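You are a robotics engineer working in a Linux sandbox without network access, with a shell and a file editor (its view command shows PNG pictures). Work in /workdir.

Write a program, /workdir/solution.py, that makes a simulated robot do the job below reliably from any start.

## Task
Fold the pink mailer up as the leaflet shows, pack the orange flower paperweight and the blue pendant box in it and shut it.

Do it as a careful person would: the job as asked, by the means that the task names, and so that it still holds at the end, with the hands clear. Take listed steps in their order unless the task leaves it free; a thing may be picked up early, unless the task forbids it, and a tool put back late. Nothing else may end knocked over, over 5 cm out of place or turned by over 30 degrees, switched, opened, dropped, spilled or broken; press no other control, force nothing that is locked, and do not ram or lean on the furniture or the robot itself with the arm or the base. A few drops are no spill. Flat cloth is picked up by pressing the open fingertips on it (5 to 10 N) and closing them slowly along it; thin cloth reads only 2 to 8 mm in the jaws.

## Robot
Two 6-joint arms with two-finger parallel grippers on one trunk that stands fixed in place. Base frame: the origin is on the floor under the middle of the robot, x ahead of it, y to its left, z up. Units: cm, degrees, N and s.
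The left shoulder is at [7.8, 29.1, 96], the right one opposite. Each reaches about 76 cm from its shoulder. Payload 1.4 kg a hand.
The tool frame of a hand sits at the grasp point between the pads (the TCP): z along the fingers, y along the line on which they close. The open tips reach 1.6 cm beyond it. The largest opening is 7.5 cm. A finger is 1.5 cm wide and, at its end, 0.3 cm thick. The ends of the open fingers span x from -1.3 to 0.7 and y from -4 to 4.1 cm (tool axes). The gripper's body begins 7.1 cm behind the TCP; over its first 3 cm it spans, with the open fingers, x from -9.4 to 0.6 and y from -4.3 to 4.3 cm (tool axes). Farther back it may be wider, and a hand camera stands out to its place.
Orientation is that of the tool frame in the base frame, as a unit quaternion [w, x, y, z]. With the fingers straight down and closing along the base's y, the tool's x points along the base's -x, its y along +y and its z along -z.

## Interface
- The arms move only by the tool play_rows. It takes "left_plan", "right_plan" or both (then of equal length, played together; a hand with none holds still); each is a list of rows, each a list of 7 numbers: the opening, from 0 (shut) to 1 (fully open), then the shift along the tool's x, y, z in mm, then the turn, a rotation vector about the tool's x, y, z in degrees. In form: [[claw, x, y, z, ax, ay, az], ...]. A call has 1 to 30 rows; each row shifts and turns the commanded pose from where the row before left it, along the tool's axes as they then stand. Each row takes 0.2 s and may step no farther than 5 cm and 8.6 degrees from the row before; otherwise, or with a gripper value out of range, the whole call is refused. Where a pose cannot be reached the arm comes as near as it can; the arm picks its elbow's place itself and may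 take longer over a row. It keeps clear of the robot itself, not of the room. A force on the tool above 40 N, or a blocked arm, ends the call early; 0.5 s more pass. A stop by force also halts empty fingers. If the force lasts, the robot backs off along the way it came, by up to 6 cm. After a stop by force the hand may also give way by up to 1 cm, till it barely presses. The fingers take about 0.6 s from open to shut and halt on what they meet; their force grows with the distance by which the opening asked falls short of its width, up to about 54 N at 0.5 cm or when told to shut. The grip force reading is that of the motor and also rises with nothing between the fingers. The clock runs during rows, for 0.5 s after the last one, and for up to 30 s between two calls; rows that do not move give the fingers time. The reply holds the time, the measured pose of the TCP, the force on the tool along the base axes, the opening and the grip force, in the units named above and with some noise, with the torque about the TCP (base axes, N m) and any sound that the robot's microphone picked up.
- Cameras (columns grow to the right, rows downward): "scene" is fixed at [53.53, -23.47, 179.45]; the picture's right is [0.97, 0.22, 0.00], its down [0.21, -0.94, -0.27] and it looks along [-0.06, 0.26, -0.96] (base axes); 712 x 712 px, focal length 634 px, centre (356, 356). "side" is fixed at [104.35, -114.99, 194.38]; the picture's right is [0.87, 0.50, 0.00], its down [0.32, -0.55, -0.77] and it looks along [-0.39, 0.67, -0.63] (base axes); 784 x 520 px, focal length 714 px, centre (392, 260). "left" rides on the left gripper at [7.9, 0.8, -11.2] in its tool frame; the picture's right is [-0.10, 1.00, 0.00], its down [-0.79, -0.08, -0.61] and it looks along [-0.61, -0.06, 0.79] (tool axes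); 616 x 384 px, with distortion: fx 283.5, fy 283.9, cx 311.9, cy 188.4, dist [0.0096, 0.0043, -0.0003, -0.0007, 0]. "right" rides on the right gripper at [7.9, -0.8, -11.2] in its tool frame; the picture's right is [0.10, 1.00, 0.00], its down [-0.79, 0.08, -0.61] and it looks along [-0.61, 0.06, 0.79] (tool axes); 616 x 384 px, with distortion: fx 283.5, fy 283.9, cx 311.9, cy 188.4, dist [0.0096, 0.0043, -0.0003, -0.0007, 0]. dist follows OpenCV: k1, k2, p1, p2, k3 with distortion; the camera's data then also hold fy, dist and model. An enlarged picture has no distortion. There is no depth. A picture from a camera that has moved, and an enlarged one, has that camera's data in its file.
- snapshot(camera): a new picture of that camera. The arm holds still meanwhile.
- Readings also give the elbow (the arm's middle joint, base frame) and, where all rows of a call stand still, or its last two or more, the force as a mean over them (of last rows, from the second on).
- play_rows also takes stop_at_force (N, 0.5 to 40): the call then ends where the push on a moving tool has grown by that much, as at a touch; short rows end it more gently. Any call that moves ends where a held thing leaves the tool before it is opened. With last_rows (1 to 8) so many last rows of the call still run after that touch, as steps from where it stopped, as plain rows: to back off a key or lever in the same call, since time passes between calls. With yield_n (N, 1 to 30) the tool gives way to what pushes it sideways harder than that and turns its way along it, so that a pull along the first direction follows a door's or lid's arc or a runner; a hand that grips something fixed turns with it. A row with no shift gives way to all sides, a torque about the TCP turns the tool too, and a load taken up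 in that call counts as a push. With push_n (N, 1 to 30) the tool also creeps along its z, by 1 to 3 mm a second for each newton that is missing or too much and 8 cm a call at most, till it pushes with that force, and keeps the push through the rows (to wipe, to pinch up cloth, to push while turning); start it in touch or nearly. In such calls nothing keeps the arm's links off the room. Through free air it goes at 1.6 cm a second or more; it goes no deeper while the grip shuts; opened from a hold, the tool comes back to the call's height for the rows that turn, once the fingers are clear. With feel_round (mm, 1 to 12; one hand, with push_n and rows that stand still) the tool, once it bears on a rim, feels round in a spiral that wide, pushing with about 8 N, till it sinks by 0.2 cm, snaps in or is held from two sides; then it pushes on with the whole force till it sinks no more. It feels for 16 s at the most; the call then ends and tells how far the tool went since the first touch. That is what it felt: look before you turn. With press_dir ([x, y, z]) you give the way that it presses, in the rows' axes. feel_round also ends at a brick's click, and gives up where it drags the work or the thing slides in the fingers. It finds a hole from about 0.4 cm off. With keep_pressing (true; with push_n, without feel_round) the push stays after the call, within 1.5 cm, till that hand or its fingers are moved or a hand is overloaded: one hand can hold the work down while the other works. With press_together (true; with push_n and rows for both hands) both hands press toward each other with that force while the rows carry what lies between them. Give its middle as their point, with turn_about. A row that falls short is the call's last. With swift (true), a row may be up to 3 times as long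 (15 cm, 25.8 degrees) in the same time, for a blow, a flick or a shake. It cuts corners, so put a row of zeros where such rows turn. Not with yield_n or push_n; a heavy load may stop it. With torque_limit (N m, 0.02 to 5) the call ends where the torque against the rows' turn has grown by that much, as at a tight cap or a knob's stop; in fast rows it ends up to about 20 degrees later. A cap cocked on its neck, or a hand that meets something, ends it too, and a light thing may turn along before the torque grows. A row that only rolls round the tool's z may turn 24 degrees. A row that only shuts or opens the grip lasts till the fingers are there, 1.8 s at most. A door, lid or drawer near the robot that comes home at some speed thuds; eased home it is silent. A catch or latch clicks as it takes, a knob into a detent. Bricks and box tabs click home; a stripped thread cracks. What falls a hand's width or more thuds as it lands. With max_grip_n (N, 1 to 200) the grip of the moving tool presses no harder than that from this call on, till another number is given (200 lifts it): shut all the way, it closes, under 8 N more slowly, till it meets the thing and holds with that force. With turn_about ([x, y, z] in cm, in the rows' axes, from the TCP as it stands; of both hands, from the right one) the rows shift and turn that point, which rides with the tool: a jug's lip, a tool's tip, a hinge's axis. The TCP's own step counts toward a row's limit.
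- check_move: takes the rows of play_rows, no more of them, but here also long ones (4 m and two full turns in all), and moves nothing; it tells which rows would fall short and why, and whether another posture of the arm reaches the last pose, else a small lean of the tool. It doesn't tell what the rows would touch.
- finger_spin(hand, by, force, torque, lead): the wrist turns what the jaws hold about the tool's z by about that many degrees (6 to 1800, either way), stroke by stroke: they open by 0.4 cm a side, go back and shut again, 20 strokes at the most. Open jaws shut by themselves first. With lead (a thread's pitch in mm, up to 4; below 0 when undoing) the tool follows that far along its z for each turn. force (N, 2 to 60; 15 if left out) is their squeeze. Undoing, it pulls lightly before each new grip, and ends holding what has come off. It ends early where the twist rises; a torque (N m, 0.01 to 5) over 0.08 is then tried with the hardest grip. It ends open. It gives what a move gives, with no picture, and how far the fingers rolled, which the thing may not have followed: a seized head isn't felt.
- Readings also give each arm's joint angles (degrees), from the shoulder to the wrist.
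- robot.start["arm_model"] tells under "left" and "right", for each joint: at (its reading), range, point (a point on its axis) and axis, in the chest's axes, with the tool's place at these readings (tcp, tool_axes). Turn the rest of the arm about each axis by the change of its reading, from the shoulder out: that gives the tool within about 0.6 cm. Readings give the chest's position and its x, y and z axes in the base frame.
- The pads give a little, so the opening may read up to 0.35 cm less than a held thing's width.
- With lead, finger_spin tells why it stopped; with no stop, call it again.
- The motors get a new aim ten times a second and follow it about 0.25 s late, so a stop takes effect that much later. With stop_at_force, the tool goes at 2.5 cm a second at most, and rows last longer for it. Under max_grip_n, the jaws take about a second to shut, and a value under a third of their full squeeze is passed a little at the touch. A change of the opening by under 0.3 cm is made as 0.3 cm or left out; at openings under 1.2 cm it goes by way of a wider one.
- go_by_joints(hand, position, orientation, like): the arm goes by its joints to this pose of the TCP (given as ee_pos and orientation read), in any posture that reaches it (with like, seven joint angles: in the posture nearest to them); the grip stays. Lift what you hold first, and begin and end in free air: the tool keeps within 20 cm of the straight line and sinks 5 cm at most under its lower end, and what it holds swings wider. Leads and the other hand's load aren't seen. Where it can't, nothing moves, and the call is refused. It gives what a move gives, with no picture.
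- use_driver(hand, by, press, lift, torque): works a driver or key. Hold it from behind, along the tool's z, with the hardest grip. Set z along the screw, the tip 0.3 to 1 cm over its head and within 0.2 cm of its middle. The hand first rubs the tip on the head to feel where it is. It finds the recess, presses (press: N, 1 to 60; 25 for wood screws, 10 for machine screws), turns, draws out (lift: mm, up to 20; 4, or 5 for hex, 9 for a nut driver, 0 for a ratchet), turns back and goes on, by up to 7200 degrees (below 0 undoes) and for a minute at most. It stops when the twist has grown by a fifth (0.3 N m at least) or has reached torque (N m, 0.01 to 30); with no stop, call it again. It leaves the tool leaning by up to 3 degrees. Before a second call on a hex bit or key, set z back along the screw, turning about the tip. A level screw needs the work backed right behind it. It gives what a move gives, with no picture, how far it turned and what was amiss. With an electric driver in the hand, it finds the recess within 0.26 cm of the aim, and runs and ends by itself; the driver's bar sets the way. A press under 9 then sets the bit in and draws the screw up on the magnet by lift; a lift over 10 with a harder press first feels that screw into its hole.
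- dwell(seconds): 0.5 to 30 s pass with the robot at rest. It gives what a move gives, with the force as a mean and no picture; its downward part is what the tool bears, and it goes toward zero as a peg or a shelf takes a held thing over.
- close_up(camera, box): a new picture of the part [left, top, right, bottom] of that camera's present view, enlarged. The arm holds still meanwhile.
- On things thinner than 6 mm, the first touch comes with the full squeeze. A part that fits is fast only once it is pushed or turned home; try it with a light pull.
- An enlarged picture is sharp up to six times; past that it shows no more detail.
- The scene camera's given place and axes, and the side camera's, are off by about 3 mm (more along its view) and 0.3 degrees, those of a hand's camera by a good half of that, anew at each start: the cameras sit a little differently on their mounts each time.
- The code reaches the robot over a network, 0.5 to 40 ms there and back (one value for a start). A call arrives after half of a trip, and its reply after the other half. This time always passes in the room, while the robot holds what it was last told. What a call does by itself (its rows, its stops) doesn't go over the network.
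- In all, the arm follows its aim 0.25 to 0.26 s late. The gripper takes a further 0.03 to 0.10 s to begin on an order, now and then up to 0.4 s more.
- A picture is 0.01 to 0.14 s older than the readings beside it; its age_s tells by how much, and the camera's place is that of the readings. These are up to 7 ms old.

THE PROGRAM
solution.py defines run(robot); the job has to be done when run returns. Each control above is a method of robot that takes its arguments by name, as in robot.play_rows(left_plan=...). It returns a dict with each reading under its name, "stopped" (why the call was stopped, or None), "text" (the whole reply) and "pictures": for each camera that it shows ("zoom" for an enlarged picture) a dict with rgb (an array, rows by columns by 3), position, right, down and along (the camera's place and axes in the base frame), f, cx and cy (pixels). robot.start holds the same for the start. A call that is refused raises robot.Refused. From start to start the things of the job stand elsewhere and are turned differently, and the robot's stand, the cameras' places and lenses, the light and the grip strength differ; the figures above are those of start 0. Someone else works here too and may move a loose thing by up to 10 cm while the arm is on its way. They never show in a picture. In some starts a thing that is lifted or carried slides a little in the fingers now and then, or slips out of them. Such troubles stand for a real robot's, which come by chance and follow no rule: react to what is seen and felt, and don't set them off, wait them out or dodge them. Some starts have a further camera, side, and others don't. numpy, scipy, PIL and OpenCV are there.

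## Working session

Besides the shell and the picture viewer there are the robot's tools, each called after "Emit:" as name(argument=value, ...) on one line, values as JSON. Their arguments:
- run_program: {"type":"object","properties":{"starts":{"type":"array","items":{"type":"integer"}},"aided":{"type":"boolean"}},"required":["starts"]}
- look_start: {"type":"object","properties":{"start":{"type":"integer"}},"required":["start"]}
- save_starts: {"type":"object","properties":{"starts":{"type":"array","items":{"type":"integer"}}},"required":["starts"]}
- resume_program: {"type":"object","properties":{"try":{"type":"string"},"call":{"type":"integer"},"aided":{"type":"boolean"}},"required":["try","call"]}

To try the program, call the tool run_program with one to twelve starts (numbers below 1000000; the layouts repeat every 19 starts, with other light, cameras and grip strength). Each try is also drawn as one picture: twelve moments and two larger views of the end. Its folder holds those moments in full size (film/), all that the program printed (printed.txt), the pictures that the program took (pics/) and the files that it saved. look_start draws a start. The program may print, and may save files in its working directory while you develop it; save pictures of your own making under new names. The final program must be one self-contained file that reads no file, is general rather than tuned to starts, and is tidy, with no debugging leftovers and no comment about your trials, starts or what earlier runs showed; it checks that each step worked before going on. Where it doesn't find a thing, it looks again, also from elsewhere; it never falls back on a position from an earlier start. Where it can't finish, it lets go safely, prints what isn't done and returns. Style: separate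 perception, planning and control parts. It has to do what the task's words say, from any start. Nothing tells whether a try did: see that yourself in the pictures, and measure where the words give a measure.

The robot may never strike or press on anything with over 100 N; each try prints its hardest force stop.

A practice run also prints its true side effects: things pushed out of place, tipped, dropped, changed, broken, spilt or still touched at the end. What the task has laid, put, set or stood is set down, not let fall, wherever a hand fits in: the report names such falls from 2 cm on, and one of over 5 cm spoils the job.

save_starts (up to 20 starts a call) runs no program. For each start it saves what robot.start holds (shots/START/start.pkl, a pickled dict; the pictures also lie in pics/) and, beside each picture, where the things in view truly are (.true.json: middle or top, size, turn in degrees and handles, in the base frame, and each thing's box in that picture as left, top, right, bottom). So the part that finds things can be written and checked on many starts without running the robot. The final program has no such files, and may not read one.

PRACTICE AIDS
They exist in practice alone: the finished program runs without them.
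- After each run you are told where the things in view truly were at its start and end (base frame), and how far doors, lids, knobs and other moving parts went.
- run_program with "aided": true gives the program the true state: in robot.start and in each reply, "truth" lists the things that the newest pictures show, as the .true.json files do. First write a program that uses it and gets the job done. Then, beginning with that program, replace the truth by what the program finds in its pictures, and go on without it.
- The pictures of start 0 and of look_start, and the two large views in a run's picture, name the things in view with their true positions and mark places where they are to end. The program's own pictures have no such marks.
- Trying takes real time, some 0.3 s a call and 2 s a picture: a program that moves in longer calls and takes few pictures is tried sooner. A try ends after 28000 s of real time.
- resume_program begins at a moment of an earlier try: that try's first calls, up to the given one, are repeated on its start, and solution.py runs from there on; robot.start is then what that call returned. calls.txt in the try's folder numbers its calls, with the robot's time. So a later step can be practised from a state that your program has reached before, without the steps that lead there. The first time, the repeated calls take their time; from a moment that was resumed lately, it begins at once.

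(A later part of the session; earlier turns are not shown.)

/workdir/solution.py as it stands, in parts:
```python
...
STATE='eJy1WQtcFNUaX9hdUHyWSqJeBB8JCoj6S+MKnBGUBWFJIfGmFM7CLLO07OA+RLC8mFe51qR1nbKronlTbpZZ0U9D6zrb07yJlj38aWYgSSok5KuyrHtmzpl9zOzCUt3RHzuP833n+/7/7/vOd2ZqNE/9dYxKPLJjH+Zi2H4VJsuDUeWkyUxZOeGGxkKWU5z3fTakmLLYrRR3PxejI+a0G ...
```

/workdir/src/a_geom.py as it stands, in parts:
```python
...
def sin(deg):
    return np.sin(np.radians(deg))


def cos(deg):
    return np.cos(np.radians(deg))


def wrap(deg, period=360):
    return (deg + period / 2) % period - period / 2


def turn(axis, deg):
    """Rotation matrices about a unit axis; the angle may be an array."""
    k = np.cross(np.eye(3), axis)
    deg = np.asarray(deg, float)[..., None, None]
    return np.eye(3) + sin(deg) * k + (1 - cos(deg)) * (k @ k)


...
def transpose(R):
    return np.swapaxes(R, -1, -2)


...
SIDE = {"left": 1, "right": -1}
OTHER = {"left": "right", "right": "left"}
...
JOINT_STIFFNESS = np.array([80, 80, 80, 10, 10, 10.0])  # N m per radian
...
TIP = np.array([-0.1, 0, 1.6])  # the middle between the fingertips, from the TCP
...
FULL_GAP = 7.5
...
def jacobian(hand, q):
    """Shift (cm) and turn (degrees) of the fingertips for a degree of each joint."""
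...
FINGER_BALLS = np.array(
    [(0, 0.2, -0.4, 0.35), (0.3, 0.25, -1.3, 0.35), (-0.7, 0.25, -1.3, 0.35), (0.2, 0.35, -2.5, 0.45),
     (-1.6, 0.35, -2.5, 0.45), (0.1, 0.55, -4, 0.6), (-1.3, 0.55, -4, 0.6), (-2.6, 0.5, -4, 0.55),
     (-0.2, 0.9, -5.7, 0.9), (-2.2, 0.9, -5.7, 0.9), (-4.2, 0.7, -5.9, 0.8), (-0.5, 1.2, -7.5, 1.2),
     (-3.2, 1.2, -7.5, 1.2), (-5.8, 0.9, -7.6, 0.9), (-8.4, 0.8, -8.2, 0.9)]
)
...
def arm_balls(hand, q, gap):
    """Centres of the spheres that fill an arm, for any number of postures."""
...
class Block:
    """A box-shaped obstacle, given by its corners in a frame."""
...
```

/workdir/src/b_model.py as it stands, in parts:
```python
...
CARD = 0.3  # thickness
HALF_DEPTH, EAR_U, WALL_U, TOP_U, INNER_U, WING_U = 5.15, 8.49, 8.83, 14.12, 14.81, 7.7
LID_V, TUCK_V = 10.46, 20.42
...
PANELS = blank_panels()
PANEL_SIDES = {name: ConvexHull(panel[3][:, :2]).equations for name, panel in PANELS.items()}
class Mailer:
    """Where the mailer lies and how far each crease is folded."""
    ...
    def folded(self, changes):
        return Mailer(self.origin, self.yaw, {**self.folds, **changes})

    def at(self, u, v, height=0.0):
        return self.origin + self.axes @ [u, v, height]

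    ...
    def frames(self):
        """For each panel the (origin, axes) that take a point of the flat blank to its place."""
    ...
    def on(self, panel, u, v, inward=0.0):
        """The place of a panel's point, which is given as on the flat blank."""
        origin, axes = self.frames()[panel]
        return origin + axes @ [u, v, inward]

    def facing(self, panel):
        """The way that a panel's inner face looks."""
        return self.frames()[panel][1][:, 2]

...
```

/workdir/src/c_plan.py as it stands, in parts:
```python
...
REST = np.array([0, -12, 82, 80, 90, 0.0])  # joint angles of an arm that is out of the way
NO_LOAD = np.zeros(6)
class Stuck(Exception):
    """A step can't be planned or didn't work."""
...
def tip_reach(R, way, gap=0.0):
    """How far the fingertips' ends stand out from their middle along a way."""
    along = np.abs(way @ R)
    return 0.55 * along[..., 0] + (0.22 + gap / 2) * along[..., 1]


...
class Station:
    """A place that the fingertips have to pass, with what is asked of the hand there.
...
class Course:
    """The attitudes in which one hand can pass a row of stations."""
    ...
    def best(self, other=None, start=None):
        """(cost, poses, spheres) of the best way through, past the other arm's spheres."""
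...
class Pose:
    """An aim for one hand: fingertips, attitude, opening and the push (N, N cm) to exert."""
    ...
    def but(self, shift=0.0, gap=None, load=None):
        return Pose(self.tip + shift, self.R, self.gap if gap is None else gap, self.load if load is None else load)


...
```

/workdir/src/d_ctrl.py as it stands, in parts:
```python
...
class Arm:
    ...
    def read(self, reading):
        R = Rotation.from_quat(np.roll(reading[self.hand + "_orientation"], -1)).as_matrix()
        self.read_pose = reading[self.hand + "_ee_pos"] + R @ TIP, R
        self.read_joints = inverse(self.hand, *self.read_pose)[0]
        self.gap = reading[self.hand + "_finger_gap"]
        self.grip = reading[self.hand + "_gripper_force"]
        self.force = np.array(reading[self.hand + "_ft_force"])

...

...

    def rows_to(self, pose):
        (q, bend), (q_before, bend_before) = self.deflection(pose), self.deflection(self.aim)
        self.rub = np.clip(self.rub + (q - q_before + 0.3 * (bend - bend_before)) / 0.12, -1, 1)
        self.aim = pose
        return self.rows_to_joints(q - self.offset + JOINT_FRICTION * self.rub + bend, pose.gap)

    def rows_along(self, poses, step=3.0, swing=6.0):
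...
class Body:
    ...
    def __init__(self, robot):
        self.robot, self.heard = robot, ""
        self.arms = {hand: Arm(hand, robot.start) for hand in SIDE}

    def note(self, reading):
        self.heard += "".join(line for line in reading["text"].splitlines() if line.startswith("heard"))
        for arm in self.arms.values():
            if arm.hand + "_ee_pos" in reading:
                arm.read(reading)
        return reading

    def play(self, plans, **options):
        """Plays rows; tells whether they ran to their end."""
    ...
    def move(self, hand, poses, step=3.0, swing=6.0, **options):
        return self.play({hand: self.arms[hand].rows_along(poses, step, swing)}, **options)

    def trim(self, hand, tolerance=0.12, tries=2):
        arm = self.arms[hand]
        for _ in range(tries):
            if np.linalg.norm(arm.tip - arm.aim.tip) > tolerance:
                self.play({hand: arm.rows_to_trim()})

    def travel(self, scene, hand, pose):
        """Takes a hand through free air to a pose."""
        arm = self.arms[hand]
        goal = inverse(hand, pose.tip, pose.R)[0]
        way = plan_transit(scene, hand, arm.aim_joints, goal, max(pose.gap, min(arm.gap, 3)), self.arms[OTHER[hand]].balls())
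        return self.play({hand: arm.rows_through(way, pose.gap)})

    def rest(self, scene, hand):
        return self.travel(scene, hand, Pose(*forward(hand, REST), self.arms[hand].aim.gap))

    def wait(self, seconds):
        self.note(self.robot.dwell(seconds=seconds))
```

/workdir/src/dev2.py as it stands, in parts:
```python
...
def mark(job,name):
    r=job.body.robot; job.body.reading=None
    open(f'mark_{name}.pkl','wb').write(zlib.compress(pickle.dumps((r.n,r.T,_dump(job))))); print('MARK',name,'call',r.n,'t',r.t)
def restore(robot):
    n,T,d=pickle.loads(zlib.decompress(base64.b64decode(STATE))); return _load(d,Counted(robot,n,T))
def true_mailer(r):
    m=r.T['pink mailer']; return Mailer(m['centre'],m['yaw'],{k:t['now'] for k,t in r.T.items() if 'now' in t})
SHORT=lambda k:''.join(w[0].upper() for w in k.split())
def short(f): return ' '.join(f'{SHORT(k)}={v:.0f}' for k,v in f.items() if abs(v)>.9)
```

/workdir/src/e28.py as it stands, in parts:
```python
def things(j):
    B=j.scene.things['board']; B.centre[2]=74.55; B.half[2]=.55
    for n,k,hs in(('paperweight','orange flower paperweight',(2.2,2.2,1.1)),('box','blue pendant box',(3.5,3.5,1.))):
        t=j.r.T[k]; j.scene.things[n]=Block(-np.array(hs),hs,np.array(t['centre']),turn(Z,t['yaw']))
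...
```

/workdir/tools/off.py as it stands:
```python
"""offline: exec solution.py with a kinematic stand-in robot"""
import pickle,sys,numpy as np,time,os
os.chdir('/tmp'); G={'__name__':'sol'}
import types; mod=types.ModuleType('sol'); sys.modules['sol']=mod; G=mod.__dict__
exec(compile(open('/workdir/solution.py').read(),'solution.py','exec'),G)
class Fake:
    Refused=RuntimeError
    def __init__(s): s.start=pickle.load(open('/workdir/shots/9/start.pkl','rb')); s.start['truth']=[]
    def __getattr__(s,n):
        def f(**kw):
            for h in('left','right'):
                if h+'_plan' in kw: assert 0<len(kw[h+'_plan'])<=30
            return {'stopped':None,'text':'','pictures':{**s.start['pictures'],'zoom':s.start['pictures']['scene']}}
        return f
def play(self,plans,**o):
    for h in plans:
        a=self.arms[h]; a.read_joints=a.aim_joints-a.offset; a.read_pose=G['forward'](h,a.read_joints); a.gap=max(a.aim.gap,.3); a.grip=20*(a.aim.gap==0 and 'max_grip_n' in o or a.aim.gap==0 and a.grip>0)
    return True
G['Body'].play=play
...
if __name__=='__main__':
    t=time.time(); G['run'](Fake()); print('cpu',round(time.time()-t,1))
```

```bash
cd /workdir && cat > src/e_steps.py <<'E'


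# ============================================================================ planning: ways to touch and hold

FRONT, BACK, LID, TUCK = "front wall", "back wall", "lid", "tuck flap"
BOTH_FINGERS = np.r_[FINGER_BALLS, FINGER_BALLS * [1, -1, 1, 1]]


def angle_between(a, b):
    return np.degrees(np.arccos(np.clip((a * b).sum(-1), -1, 1)))


def beyond(x, limit, width):
    return (np.maximum(x - limit, 0) / width) ** 2


def rise(R, way):
    """The angle by which a hand, from its tips to its wrist, runs along a way."""
    return 90 - angle_between(-R[..., 2], way)


def whichever(R):
    return np.zeros(len(R))


def upright(width):
    return lambda R: (angle_between(-R[..., 2], Z) / width) ** 2


def with_jaws(closing, pointing):
    """Both attitudes in which the jaws close along one way and point along another."""
    return np.array([np.c_[np.cross(y, pointing), y, pointing] for y in (closing, -closing)])


def swung(attitudes, axis, angles):
    return (turn(axis, np.array(angles))[:, None] @ attitudes).reshape(-1, 3, 3)


def on_face(point, normal, gap=0.0):
    return lambda R: point + normal * (gap + tip_reach(R, normal))[..., None]


def outward(panel):
    """+1 for a panel of the right side, -1 for one of the left."""
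    return 1 if panel.startswith("right") else -1


def side_flap(side):
    return side + " outer wall", side + " wall top", side + " inner wall"


def pushing(mailer, panel, u, v, also=()):
    """The station at which shut fingertips push on a panel's outer face."""
    origin, axes = mailer.frames()[panel]
    point, normal, sides = mailer.on(panel, u, v), -axes[:, 2], PANEL_SIDES[panel]

    def stand_off(R):
        local = (point + BOTH_FINGERS[:, :3] @ transpose(R) - origin) @ axes
        beside = np.maximum((local[..., :2] @ sides[:, :2].T + sides[:, 2]).max(-1), 0)
        bulge = BOTH_FINGERS[:, 3] ** 2 - beside**2
        return np.maximum(tip_reach(R, normal), np.where(bulge > 0, np.sqrt(np.abs(bulge)) + local[..., 2], -9).max(-1))

    def liking(R):
        return ((stand_off(R) - tip_reach(R, normal)) / 0.9) ** 2 + beyond(-rise(R, normal), -8, 25) + upright(55)(R)

    place = lambda R: point + normal * (CARD / 2 + stand_off(R))[..., None]
    return Station(place, liking, mailer=mailer, touching=(panel, *also))


def round_the_edge(first, panel):
    """Stations that lead from beyond a panel's free edge to behind it."""
    axes = first.mailer.frames()[panel][1]
    behind, past = -1.1 * axes[:, 2], 2.5 * axes @ PANELS[panel][2]
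    station = lambda shift, back, touching: Station(
        lambda R: first.place(R) + shift - back * R[..., 2], first.liking, mailer=first.mailer, touching=touching, steady=20)
    return [station(behind + past, 3, ()), station(behind + past, 0, ()), station(behind, 0, (panel,))]


def under_the_edge(mailer, panel, spots, liking, attitudes=None):
    """Stations that slide shut fingertips along the table under a raised edge."""
    return [Station(on_face(mailer.at(u, v), Z, height), liking, touching=(panel,), steady=20, attitudes=attitudes)
            for (u, v), height in zip(spots, (2.5, 0.15, 0.15))]


class Hold:
    """A way for the helping hand to keep the mailer in place: it presses with a force, or pinches."""

    def __init__(self, stations, attitudes=None, press=3.0, pinch=0.0):
        self.stations, self.attitudes, self.press, self.pinch = stations, attitudes, press, pinch


def pressing_base(mailer, spots, states):
    holds = []
    for u, v in spots:
        above = Station(on_face(mailer.at(u, v, 2.5), Z, CARD), upright(38), touching=("base",))
        down = [Station(on_face(mailer.at(u, v), Z, CARD), upright(70), mailer=state, touching=("base",), steady=30) for state in states]
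        holds.append(Hold([above, *down], press=19))
    return holds


def pinching(mailer, panel, spots, states, pointing=None, also=()):
    normal = mailer.facing(panel)
    pointing = -mailer.frames()[panel][1] @ PANELS[panel][2] if pointing is None else pointing
    attitudes = swung(with_jaws(normal, pointing), normal, range(-60, 61, 10))
    holds, touching = [], (panel, *also)
    for spot in spots:
        point = mailer.on(panel, *spot)
        stations = [Station(lambda R, point=point: point - 4.5 * R[..., 2], upright(45), 3, mailer, touching),
                    Station(point, whichever, 3, mailer, touching, steady=30)]
        stations += [Station(point, whichever, CARD, state, touching, steady=30) for state in states]
        holds.append(Hold(stations, attitudes, pinch=25))
    return holds


class Plan:
    """The poses of the working hand for one step, and of the helping hand if there is one."""

    def __init__(self, cost, hand, poses, hold=None, hold_poses=None):
        self.cost, self.hand, self.poses, self.hold, self.hold_poses = cost, hand, poses, hold, hold_poses


RESTING = {hand: arm_balls(hand, REST, 0) for hand in SIDE}


def plan_alone(scene, hand, stations, attitudes=None):
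    cost, poses, _ = Course(scene, hand, stations, attitudes).best(RESTING[OTHER[hand]], REST)
    return Plan(cost, hand, poses)


def plan_with_help(scene, hand, stations, holds, attitudes=None):
    work = Course(scene, hand, stations, attitudes)
    cost, poses, free = work.best()
    plans = [Plan(cost + 300, hand, poses)]
    for rank, hold in enumerate(holds):
        if cost + rank + 3 < min(plan.cost for plan in plans):
            helper = Course(scene, OTHER[hand], hold.stations, hold.attitudes)
            balls = helper.best(free[::max(1, len(free) // 4)], REST)[2]
            work_cost, poses, balls = work.best(balls[-1], REST)
            hold_cost, hold_poses, _ = helper.best(balls, REST)
            plans.append(Plan(work_cost + hold_cost + rank, hand, poses, hold, hold_poses))
    return cheapest(plans)


def cheapest(plans):
    return min(plans, key=lambda plan: plan.cost)


# ============================================================================ planning: the steps

SPRING_BACK = 0.6  # the share of a fold that stays
STRADDLE_GAP = 7.4
FREE_EDGES = {FRONT: [(3, -10.37), (-3, -10.37)], "inner wall": [(19.88, -2.4), (19.88, 2.4)], "back ear": [(13.22, 7.3)]}


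def plan_lift_edge(scene, panel, roll):
    """One fingertip stands behind a flat panel's crease, the other at its edge; the hand then rolls over the first."""
    mailer = scene.mailer
    out = mailer.axes @ PANELS[panel][2]
    along = np.cross(out, Z)
    attitudes = swung(with_jaws(out, -Z), out, range(-30, 31, 6))
    plans = []
    for u, v in FREE_EDGES[panel.replace("left ", "").replace("right ", "")]:
        foot = mailer.at(u * PANELS[panel][2][0] or u, v, CARD) - out * (STRADDLE_GAP - 0.5)

        def place(height, foot=foot):
            return lambda R: foot + R[..., 1] * np.sign(R[..., 1] @ out)[..., None] * STRADDLE_GAP / 2 + Z * (height + 0.55 * np.abs(R[..., 2, :1]))

        stations = [Station(place(height), lambda R: (R[..., 2, 0] / 0.3) ** 2, STRADDLE_GAP, touching=tuple(PANELS), steady=60, turned=turn(along, angle))
                    for height, angle in ((2.5, -2.5), (0, -2.5), (0, roll / 2), (0, roll), (3, roll))]
        for hand in SIDE:
            plans.append(plan_alone(scene, hand, stations, attitudes))
            plans[-1].foot, plans[-1].along = foot, along
    return cheapest(plans)


def fold_angles(start, top, step):
    return np.linspace(start, top, int(np.ceil((top - start) / step)) + 1)


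def as_sweep(plan, mailer, panel, angles, most):
    """Marks a plan as one whose last poses push a panel through these angles, with at most that force."""
    plan.panel, plan.angles, plan.most = panel, angles, most
    plan.ways = [mailer.folded({panel: angle}).facing(panel) for angle in angles]
    return plan


def plan_front_wall(scene, top):
    mailer = scene.mailer
    out, start = mailer.way(0, -1), mailer.folds[FRONT]
    angles = np.r_[fold_angles(start + 10, 125, 23), fold_angles(125, top, 12)[1:]]
    low = lambda R: beyond(-rise(R, out), -38, 5) + upright(60)(R) + (R[..., 0] @ out / 0.4) ** 2
    plans = []
    for hand, s in SIDE.items():
        u, stations = -2.7 * s, []
        for angle in angles:
            state = mailer.folded({FRONT: angle})
            normal = -state.facing(FRONT)
            way, least = (out, 14) if angle < 100 else (normal, 12)
            liking = low if angle < 35 else lambda R, way=way, least=least: beyond(-rise(R, way), -least, 8) + upright(50)(R)
            seen = state.folded({FRONT: angle + 25}) if angle < 100 else state
            stations.append(Station(on_face(state.on(FRONT, u, -9.3), normal, CARD / 2), liking, mailer=seen, touching=(FRONT,)))
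        entry = under_the_edge(mailer, FRONT, [(u, -12.5), (u, -11.8), (u, -9.3)], low)
        if start > 40:
            entry = round_the_edge(pushing(mailer, FRONT, u, -9.3), FRONT)
        holds = pressing_base(mailer, [(s * a, 2.5) for a in (1, 3, 5)], [mailer, mailer.folded({FRONT: top})])
        plans.append(plan_with_help(scene, hand, entry + stations, holds))
    return as_sweep(cheapest(plans), mailer, FRONT, angles, 15)


def about_back_crease(mailer, angle):
    return turn(mailer.way(1, 0), angle - mailer.folds[BACK])


def plan_back_wall(scene, ear, top):
    """The open jaws slide onto an ear that is a little raised, and turn the wall up by it."""
    mailer, s, slant = scene.mailer, outward(ear), 48
    held, wall = mailer.folded({ear: slant}), mailer.frames()[BACK][1]
    gap = np.clip((4.73 * sin(min(mailer.folds[ear], slant)) + 0.8) / cos(slant), 2.6, 4.5)
    depth = (0.2 + gap / 2 * cos(slant)) / sin(slant)
    grip = lambda state: state.on(ear, s * (EAR_U + depth), 7.4)
    normal, touching, out = held.facing(ear), (ear, BACK), wall @ [s, 0, 0]
    attitudes = swung(with_jaws(normal, -held.frames()[ear][1] @ [s, 0, 0]), normal, range(-50, 51, 5))
    stations = [Station(grip(held) + 4.3 * out + 2.5 * wall[:, 2], whichever, gap, touching=touching),
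                Station(grip(held) + 3.9 * out, whichever, gap, touching=touching, steady=50),
                Station(grip(held), whichever, gap, held, touching, steady=50)]
    states = [held.folded({BACK: angle}) for angle in fold_angles(mailer.folds[BACK], top, 16)[1:]]
    stations += [Station(grip(state), upright(120), CARD, state, touching, steady=50, turned=about_back_crease(mailer, state.folds[BACK])) for state in states]
    holds = pressing_base(mailer, [(-s * u, 0) for u in (1, 3.5, 6)], [mailer, states[-1]])
    return plan_with_help(scene, ear.split()[0], stations, holds, attitudes)


def plan_ear(scene, ear, top):
    mailer, s, is_front = scene.mailer, outward(ear), "front" in ear
    if is_front:  # the ear would jam on the base if its wall tipped inward
        mailer = mailer.folded({FRONT: 86})
        holds = pinching(mailer, FRONT, [(-s * u, -8.2) for u in (3, 5.5)], [mailer])
    else:
        holds = pressing_base(mailer, [(-s * u, 0) for u in (2, 4, 6)], [mailer])
    angles = np.r_[mailer.folds[ear], fold_angles(mailer.folds[ear] + 10, top, 27)]
    height = lambda angle: (-1 if is_front else 1) * (HALF_DEPTH + np.interp(angle, [60, 150], [2.4, 1.6]))
    stations = [pushing(mailer.folded({ear: angle}), ear, s * 12.0, height(angle)) for angle in angles]
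    plan = plan_with_help(scene, ear.split()[0], round_the_edge(stations[0], ear) + stations[1:], holds)
    return as_sweep(plan, mailer, ear, angles[1:], 4)


def propping(mailer, ear, states):
    """The hold that pinches a folded back ear and turns the back wall upright by it."""
    mailer, s, start = mailer.folded({ear: 90}), outward(ear), mailer.folds[BACK]
    grip = lambda angle: mailer.folded({BACK: angle}).on(ear, s * 11.1, 7.6)
    touching, across = (ear, ear.replace("back", "front")), mailer.way(1, 0)
    stations = [Station(lambda R: grip(start) - 4.5 * R[..., 2], whichever, 3, mailer, touching), Station(grip(start), whichever, 3, mailer, touching, steady=50)]
    steps = [(angle, force, mailer.folded({BACK: min(angle, 90)})) for angle, force in zip(np.linspace(start, 93, 4)[1:], (6, 12, 15))]
    for angle, force, state in steps + [(93, 15, state) for state in states]:
        stations.append(Station(grip(angle), whichever, CARD, state, touching, -force * Z, 50, about_back_crease(mailer, angle)))
    return Hold(stations, swung(with_jaws(across, -Z), across, range(-20, 31, 4)), press=2, pinch=28)


def crease_top_stations(mailer, side):
    """Shut fingers raise a side flap from under its edge, and end lying across the top of its outer wall."""
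    s, (outer, top, inner), v = outward(side), side_flap(side), -1
    out = mailer.way(s, 0)
    touching = (outer, top, inner, side + " front ear", side + " back ear")
    leaning = lambda lean: swung(swung(with_jaws(out, -Z), np.cross(Z, out), [lean]), Z, range(-36, 37, 6))
    liking = lambda R: (R[..., 0] @ out / 0.4) ** 2
    station = lambda place, lean, state: Station(place, liking, 0, state, touching, steady=3, attitudes=leaning(lean))
    stations = [station(mailer.at(s * u, v, height), 42, mailer) for u, height in ((21.3, 2.7), (21, 0.35), (18.4, 0.35))]
    for folds, reach, lean in (((12, 8, 36), 2.8, 45), ((32, 8, 38), 2.7, 55), ((55, 8, 36), 2.6, 65), ((78, 7, 33), 2.6, 75), ((90, 10, 45), 2.4, 80), ((90, 12, 58), 2.2, 83)):
        state = mailer.folded(dict(zip((outer, top, inner), folds)))
        stations.append(station(on_face(state.on(inner, s * (INNER_U + reach), v), -state.facing(inner), CARD / 2), lean, state))
    stations.append(station(mailer.at(s * 7.1, v, 6.6), 83, mailer.folded({outer: 90, top: 17, inner: 75})))
    stations.append(station(mailer.at(s * 6.8, v, 5.9), 80, mailer.folded({outer: 90, top: 90, inner: 40})))
    return stations


def roll_stations(mailer, side):
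    """Open jaws take a creased side flap between them, stand its outer wall up and swing its inner wall down."""
    s, (outer, top, inner) = outward(side), side_flap(side)
    out = mailer.way(s, 0)
    touching = (outer, top, inner, side + " front ear", side + " back ear")
    forward_leans = swung(with_jaws(out, -Z), mailer.way(1, 0), range(0, 45, 3))
    inward = lambda tilt: Z * sin(tilt) - out * cos(tilt)

    def station(place, tilt, gap, state, load):
        attitudes = swung(forward_leans, np.cross(Z, out), [tilt])
        return Station(place, lambda R: (R[..., 2, 0] / 0.9) ** 2, gap, state, touching, load, 3, attitudes=attitudes)

    stations, start = [], mailer.folds[outer]
    for angle, reach, spare, force in ((start, 7.5, 0.9, 0), (start, 3.8, 0.8, 0), (start / 2 + 45, 3.8, 0, 2), (90, 3.7, 0, 3.5)):
        state = mailer.folded({outer: angle})
        outer_tip = state.on(outer, s * (WALL_U + reach), 0, -CARD / 2 - spare)
        stations.append(station(outer_tip + inward(38) * FULL_GAP / 2, 38, FULL_GAP, state, force * state.facing(outer)))
    for swing, reach, tilt in ((88, 3.8, 32), (115, 3.7, 20), (135, 3.6, 10), (150, 3.5, 4), (163, 3.4, 0)):
        state = mailer.folded({outer: 90, top: 0.55 * swing, inner: 0.45 * swing})
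        inner_tip = state.on(inner, s * (INNER_U + reach), 0, -CARD)
        gap = (WALL_U + CARD / 2 - (inner_tip - mailer.origin) @ out) / cos(tilt)
        stations.append(station(inner_tip - inward(tilt) * gap / 2, tilt, gap, state, -3 * out - 1.5 * Z))
    state = mailer.folded({outer: 90, top: 80, inner: 100})
    return stations + [station(mailer.at(s * u, 0, 2.4), tilt, 1.5, state, -1.5 * out) for u, tilt in ((8.4, 0), (8.15, -12))]


def plan_side(scene, side):
    """Creases a side flap's top unless that is done, and rolls the flap in."""
    outer, top, inner = side_flap(side)
    s, mailer = outward(side), scene.mailer
    standing = mailer.folded({BACK: 90})
    first = crease_top_stations(standing, side) if mailer.folds[top] < 30 else []
    second = roll_stations(standing.folded({outer: 52, top: 55, inner: 36}) if first else standing, side)
    second[0].steady = 0
    states = [station.mailer for station in second[3:8:2]]
    if mailer.folds[BACK] < 80:
        holds = [propping(mailer, OTHER[side] + " back ear", states)]
    else:
        holds = pressing_base(mailer, [(-s * u, v) for u, v in ((2, -1), (4.5, -1), (4.5, -3))], states)
    plan = plan_with_help(scene, side, first + second, holds)
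    plan.creasing, plan.rolling, plan.rocking = plan.poses[:len(first)], plan.poses[len(first):-2], plan.poses[-2:]
    return plan


def plan_tuck_flap(scene, top):
    mailer = scene.mailer
    angles = np.r_[mailer.folds[TUCK], fold_angles(mailer.folds[TUCK] + 10, top, 22)]
    plans = []
    for hand in SIDE:
        s, wing = outward(hand), OTHER[hand] + " lid wing"
        stations = [pushing(mailer.folded({TUCK: angle}), TUCK, s * 3.5, TUCK_V + 3.2) for angle in angles]
        holds = pinching(mailer, LID, [(-s * 6.3, 15.5)], [stations[0].mailer, stations[-1].mailer], mailer.way(s, 0), (wing,))
        plans.append(plan_with_help(scene, hand, round_the_edge(stations[0], TUCK) + stations[1:], holds))
    return as_sweep(cheapest(plans), mailer, TUCK, angles[1:], 10)


def plan_wing(scene, wing, top):
    mailer, s = scene.mailer, outward(wing)
    angles = np.r_[mailer.folds[wing], fold_angles(mailer.folds[wing] + 10, top, 27)]
    stations = [pushing(mailer.folded({wing: angle}), wing, s * (WING_U + 2.9), LID_V + 4) for angle in angles]
    holds = pinching(mailer, FRONT, [(-s * u, -8.2) for u in (3, 5.5)], [mailer])
    plan = plan_with_help(scene, wing.split()[0], round_the_edge(stations[0], wing) + stations[1:], holds)
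    return as_sweep(plan, mailer, wing, angles[1:], 7)


def plan_shift(scene, goal):
    """One hand takes the mailer to another place by its front wall."""
    mailer = scene.mailer
    states = [Mailer(mailer.origin + t * (goal.origin - mailer.origin), mailer.yaw + t * wrap(goal.yaw - mailer.yaw), mailer.folds) for t in (1 / 3, 2 / 3, 1)]
    plans = []
    for u in (-3, 3):
        hold = pinching(mailer, FRONT, [(u, -8.3)], [])[0]
        stations = hold.stations + [Station(state.on(FRONT, u, -8.3), whichever, CARD, state, (FRONT,), steady=30, turned=turn(Z, state.yaw - mailer.yaw)) for state in states]
        plans += [plan_alone(scene, hand, stations, hold.attitudes) for hand in SIDE]
    return cheapest(plans)
E
cat > src/f_skills.py <<'E'


# ============================================================================ control: skills


class Hands(Body):
    """Carries out plans."""

    def __init__(self, robot):
        super().__init__(robot)
        self.helper = None

    def take_hold(self, scene, plan):
        hand, hold, poses = OTHER[plan.hand], plan.hold, plan.hold_poses
        self.travel(scene, hand, poses[0])
        self.move(hand, poses[1:2], step=1.2)
        if hold.pinch:
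            self.move(hand, [poses[1].but(gap=0)] * 3, max_grip_n=hold.pinch)
            if not 0.05 < self.arms[hand].gap < 0.7:
                raise Stuck("the helping hand missed the card")
        turning = [pose.but(gap=0) for pose in poses[2:5] if pose.load.any()]
        self.move(hand, [poses[1].but(gap=0, load=-hold.press * Z), *turning], step=0.6, swing=3)
        self.helper = hand

    def let_go(self, hand, gap=3.0, back=4.5):
        """Unloads a hand, opens it if it grips, and draws it back."""
        arm = self.arms[hand]
        pose = arm.aim.but(load=NO_LOAD)
        self.helper = None if hand == self.helper else self.helper
        if arm.gap > 0.12 and arm.grip > 3 and gap:
            self.move(hand, [pose] + [pose.but(gap=gap)] * 3, max_grip_n=200)
            pose = pose.but(gap=gap)
        self.move(hand, [pose, pose.but(-back * pose.R[:, 2])], step=1.5)

    def work(self, hand, poses, step=1.0, swing=4.0, share=1.0, **options):
        """Moves the working hand while the helping one takes up its sideways push."""
        if not self.helper:
            return self.move(hand, poses, step, swing, **options)
        arm, helper = self.arms[hand], self.arms[self.helper]
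        held = helper.aim
        for attempt in (poses, poses[-1:]):
            rows, helper_rows = [], []
            for pose in attempt:
                part = arm.rows_along([pose], step, swing)
                loads = np.linspace(helper.aim.load, np.r_[-share * pose.load[:2], held.load[2:]], len(part) + 1)[1:]
                rows += part
                helper_rows += [row for load in loads for row in helper.rows_to(held.but(load=load))]
            if self.play({hand: rows, self.helper: helper_rows}, **options):
                return True
        return False

    def steer(self, hand, poses, most, tolerance=0.3, tries=2, step=1.0):
        """Leads the fingertips through poses, pushing harder, up to a limit, where they lag behind."""
        arm, extra = self.arms[hand], np.zeros(3)
        for pose in poses:
            for _ in range(tries + 2 * (pose is poses[-1])):
                load = pose.load[:3] + extra
                load *= min(1, most / max(np.linalg.norm(load), 1e-6))
                self.work(hand, [pose.but(load=load)], step)
                lag = pose.tip - arm.tip
                extra = load - pose.load[:3] + 0.7 * np.linalg.solve(arm.compliance() + 0.08 * np.eye(3), lag)
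                if np.linalg.norm(lag) < tolerance:
                    break

    def lift_edge(self, scene, plan, roll, press=26, grip=20):
        hand, low = plan.hand, plan.poses[1]
        down = -press * Z

        def rolled(angle, share=1.0):
            T = turn(plan.along, angle)
            tip = plan.foot + T @ (low.tip - plan.foot)
            return Pose(tip, T @ low.R, 0, np.r_[down, share * np.cross(plan.foot - tip, down)])

        self.travel(scene, hand, plan.poses[0])
        self.move(hand, [low.but(0.4 * Z), low.but(0.4 * Z)], step=1)
        self.trim(hand)
        self.move(hand, [low.but(load=-4 * Z), low.but(load=down)], step=1)
        self.move(hand, [low.but(gap=0, load=down)] * 3, max_grip_n=grip)
        self.move(hand, [rolled(0, share) for share in (0.3, 0.6, 0.8, 1)] + [rolled(angle) for angle in np.arange(2.5, roll + 2.6, 2.5)])
        self.wait(3)
        last = self.arms[hand].aim.but(gap=FULL_GAP)
        self.move(hand, [last] * 3, max_grip_n=200)
        self.move(hand, [last.but(load=NO_LOAD), plan.poses[-1].but(gap=FULL_GAP)], step=1.5)

    def sweep(self, scene, plan):
        """Folds a panel well past its place and holds it there, so that it springs back to its place."""
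        hand, entry = plan.hand, len(plan.poses) - len(plan.angles)
        pushes = [pose.but(load=0.2 * plan.most * way) for pose, way in zip(plan.poses[entry:], plan.ways)]
        self.take_hold(scene, plan)
        self.travel(scene, hand, plan.poses[0])
        self.move(hand, plan.poses[1:entry], step=0.9)
        self.steer(hand, pushes, plan.most, tolerance=0.35, tries=1, step=1.2)
        self.wait(10)
        clear = np.abs(plan.angles - (SPRING_BACK * plan.angles[-1] - 22)).argmin()
        back = plan.poses[entry + clear:-1][::-1]
        self.work(hand, [*back, back[-1].but(-0.5 * plan.ways[clear] - 5 * back[-1].R[:, 2])], step=1.5)
        self.let_go(self.helper)

    def turn_by_ear(self, scene, plan):
        hand, poses = plan.hand, plan.poses
        self.take_hold(scene, plan)
        self.travel(scene, hand, poses[0])
        self.move(hand, poses[1:3], step=0.9)
        self.move(hand, [poses[2].but(gap=0)] * 3, max_grip_n=28)
        if self.arms[hand].gap > 0.05:
            self.work(hand, [pose.but(gap=0) for pose in poses[3:]], step=0.6, swing=3)
            self.wait(10)
            self.work(hand, [pose.but(gap=0) for pose in poses[-2:-4:-1]], step=0.6, swing=3)
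        self.let_go(hand, poses[0].gap)
        self.let_go(self.helper)

    def crease_top(self, scene, plan):
        hand, poses = plan.hand, plan.creasing
        inward = -scene.mailer.way(outward(hand), 0)
        self.travel(scene, hand, poses[0])
        self.move(hand, poses[1:3], step=1)
        self.steer(hand, poses[3:-1], 5)
        presses = [poses[-2].but(load=side * inward - down * Z) for down, side in ((6, 3), (12, 6), (18, 9), (24, 10), (28, 8))]
        self.work(hand, [pose for press in presses for pose in (press, press)] + [poses[-1].but(load=3 * inward - 26 * Z)], share=0.7)
        self.wait(10)
        last = poses[-1]
        self.work(hand, [last, last.but(2 * Z), last.but(3 * Z - 4 * last.R[:, 2])])

    def roll_in(self, scene, plan):
        """Rolls a creased side flap in and rocks the jaws on it; tells whether its tab clicked home."""
        hand = plan.hand
        self.travel(scene, hand, plan.rolling[0])
        self.trim(hand)
        self.steer(hand, plan.rolling[1:], 6, step=0.6)
        self.heard = ""
        for grip in (7, 9, 9, 12, 15, 20):
            for pose in plan.rocking:
                if "click" not in self.heard:
                    self.work(hand, [pose.but(gap=0)] * 3, swing=2, max_grip_n=grip)
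        self.work(hand, [plan.rocking[0].but(gap=0, load=NO_LOAD)], swing=2)
        self.let_go(hand)
        return "click" in self.heard

    def shift(self, scene, plan):
        hand, poses = plan.hand, plan.poses
        self.travel(scene, hand, poses[0])
        self.move(hand, poses[1:2], step=1.5)
        self.move(hand, [poses[1].but(gap=0)] * 3, max_grip_n=20)
        if self.arms[hand].gap > 0.05:
            self.move(hand, [pose.but(gap=0) for pose in poses[2:]], step=2, swing=5)
        self.let_go(hand)
E
python3 - <<'E'
s=open('/workdir/src/d_ctrl.py').read()
s=s.replace('''    def rows_to(self, pose):
''','''    def compliance(self):
        """The fingertips' give, in cm for a newton."""
        J = np.degrees(jacobian(self.hand, self.aim_joints)[:3])
        return J @ (J / JOINT_STIFFNESS).T / 100

    def rows_to(self, pose):
''',1)
s=s.replace("self.robot, self.reading = robot, robot.start\n","self.robot, self.heard = robot, \"\"\n")
s=s.replace("        self.reading = reading\n","        self.heard += \"\".join(line for line in reading[\"text\"].splitlines() if line.startswith(\"heard\"))\n")
open('/workdir/src/d_ctrl.py','w').write(s)
E
cat > src/dev3.py <<'E'

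class Lab: pass
def proj(p,P):
    d=np.asarray(P,float)-p['position']; z=d@p['along']
    return np.stack([p['cx']+p['f']*(d@p['right'])/z,p['cy']+p.get('fy',p['f'])*(d@p['down'])/z],-1)
class Dev:
    @property
    def m(s): return s.scene.mailer
    @property
    def r(s): return s.body.robot
    def zoom(s,cam,P,half):
        c=dict(s.cams[cam])
        if cam in SIDE:
            tip,R=s.body.arms[cam].pose; y=SIDE[cam]
            c.update(position=tip+R@(np.array([7.9,.8*y,-11.2])-TIP),right=R@[-.1*y,1,0],down=R@[-.79,-.08*y,-.61],along=R@[-.61,-.06*y,.79])
        u=proj(c,P); r=half*c['f']/((np.asarray(P)-c['position'])@c['along']); H,W=c['rgb'].shape[:2]
        return s.r.close_up(camera=cam,box=[int(max(0,u[0]-r)),int(max(0,u[1]-r)),int(min(W,u[0]+r)),int(min(H,u[1]+r))])['pictures']['zoom']
    def sync(s,tag='',P=(0,3,3),half=22,cam='scene'):
        s.zoom(cam,s.m.at(*P),half); t=true_mailer(s.r); print(tag,'| moved',((t.origin-s.m.origin)@s.m.axes)[:2],t.yaw-s.m.yaw,'tilt',s.r.T['pink mailer']['tilt'],short(t.folds)); return t
    def look(s,tag=''): s.scene.mailer=s.sync(tag)
    def loc(s,h): return (s.body.arms[h].tip-s.m.origin)@s.m.axes
    def descr(s,poses):
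        out=[]
        for p in poses:
            f=-p.R[:,2]@s.m.axes; x=p.R[:,0]@s.m.axes; out.append(f'{angle_between(f,Z):.0f}@{np.degrees(np.arctan2(f[1],f[0])):.0f}/x{np.degrees(np.arctan2(x[1],x[0])):.0f}')
        return ' '.join(out)
    def plan(s,f,*a,limit=90):
        p=f(s.scene,*a); print(f.__name__,a if f is not plan_shift else '',p.hand,round(p.cost,1),s.descr(p.poses[::3]),'|',s.descr(p.hold_poses[-1:]) if p.hold else ''); assert p.cost<limit; return p
    def end(s,tag,folds):
        s.scene.mailer=s.m.folded(folds)
        for h in SIDE:
            if np.abs(s.body.arms[h].aim_joints-REST).max()>1: s.body.rest(s.scene,h)
        s.look(tag); mark(s,tag)
    def lift(s,panel,roll=40): s.body.lift_edge(s.scene,s.plan(plan_lift_edge,panel,roll),roll); s.end('L'+SHORT(panel),{panel:16})
    def sweep(s,f,*a,**k): p=s.plan(f,*a,**k); s.body.sweep(s.scene,p); s.end(SHORT(p.panel),{p.panel:.6*a[-1]})
    def shift(s,xy,yaw):
        g=Mailer(xy,yaw,s.m.folds); s.body.shift(s.scene,s.plan(plan_shift,g)); s.scene.mailer=g; s.end('S',{})
    def back(s,ear,top): s.body.turn_by_ear(s.scene,s.plan(plan_back_wall,ear,top)); s.end('K%d'%top,{BACK:.58*top,ear:28})
    def side(s,side,limit=120):
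        p=s.plan(plan_side,side,limit=limit); b=s.body; O,T,I=side_flap(side); b.take_hold(s.scene,p); s.scene.mailer=s.m.folded({BACK:90})
        if p.creasing: b.crease_top(s.scene,p); s.scene.mailer=s.m.folded({O:52,T:55,I:36}); s.sync('creased',(outward(side)*8,0,5),8,side)
        print('click',b.roll_in(s.scene,p)); b.let_go(b.helper); s.end('R'+side[0].upper(),{O:90,T:80,I:100})
def begin(robot):
    j=restore(robot); j.__class__=Dev; j.body.__class__=Hands; j.body.heard=''; j.body.helper=getattr(j.body,'helper',None); return j
E
cat > b3.sh <<'E'
#!/bin/bash
# b3.sh exp [run mark]
( cat src/a_geom.py src/b_model.py src/c_plan.py src/e_steps.py src/d_ctrl.py src/f_skills.py src/dev2.py src/dev3.py src/$1.py
if [ -n "$2" ]; then echo "STATE='$(base64 -w0 runs/$2/mark_$3.pkl)'"; grep "MARK $3 " runs/$2/printed.txt >&2; else echo STATE=None; fi ) > solution.py
python3 -c "import ast;ast.parse(open('solution.py').read())"
E
chmod +x b3.sh
python3 - <<'E'
s=open('/workdir/tools/off.py').read()
s=s.replace("a.read_pose=G['forward'](h,a.read_joints)","a.read_pose=G['forward'](h,a.read_joints); a.gap=max(a.aim.gap,.3); a.grip=20*(a.aim.gap==0 and 'max_grip_n' in o or a.aim.gap==0 and a.grip>0)")
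s=s.replace("if 'Lab' in G: G['Lab'].look=lambda s,*a,**k:None","if 'Dev' in G: G['Dev'].sync=lambda s,*a,**k:s.m; G['mark']=lambda *a:None")
open('/workdir/tools/off.py','w').write(s)
E
cat > src/e40.py <<'E'
def run(robot):
    j=begin(robot); b=j.body; print(j.m.origin,j.m.yaw,j.scene.things.keys())
    j.scene.things['board']=Block((-11,-6.5,0),(11,6.5,3.3),np.array([56,-15,74]),turn(Z,35))
    for h in SIDE: b.rest(j.scene,h)
    j.lift(FRONT,42); j.sweep(plan_front_wall,157); j.shift((39,12),-88)
    j.lift('left back ear',36); j.back('left back ear',52); j.back('left back ear',88)
    j.lift('left inner wall',40); j.lift('right inner wall',40)
E
./b3.sh e40 021_start9 flat && python3 tools/off.py
```

```text
[43.8 14.  74. ] -80.0 dict_keys(['board'])
plan_lift_edge ('front wall', 42) left 16.1 30@-176/x179 50@131/x-159 | 
TEXT 42 ['']
plan_front_wall (157,) right 11.4 40@-60/x6 40@-60/x6 32@-54/x4 32@-54/x4 | 24@158/x-119
TEXT 43 ['']
plan_shift  left 0.4 4@90/x180 4@85/x175 | 
plan_lift_edge ('left back ear', 36) left 1.0 6@-113/x-90 36@-10/x-94 | 
TEXT 44 ['']
plan_back_wall ('left back ear', 52) left 5.0 43@165/x-97 41@180/x-97 54@-145/x-99 | 16@-30/x-91
TEXT 45 ['']
plan_back_wall ('left back ear', 88) left 22.0 35@161/x-113 33@-178/x-114 54@-133/x-130 | 16@-60/x1
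TEXT 46 ['']
plan_lift_edge ('left inner wall', 40) left 1.9 2@-180/x-90 40@-0/x-90 | 
TEXT 47 ['']
plan_lift_edge ('right inner wall', 40) left 5.7 2@0/x-90 40@180/x-90 | 
TEXT 48 ['']
cpu 8.3MARK flat call 41 t 0
```

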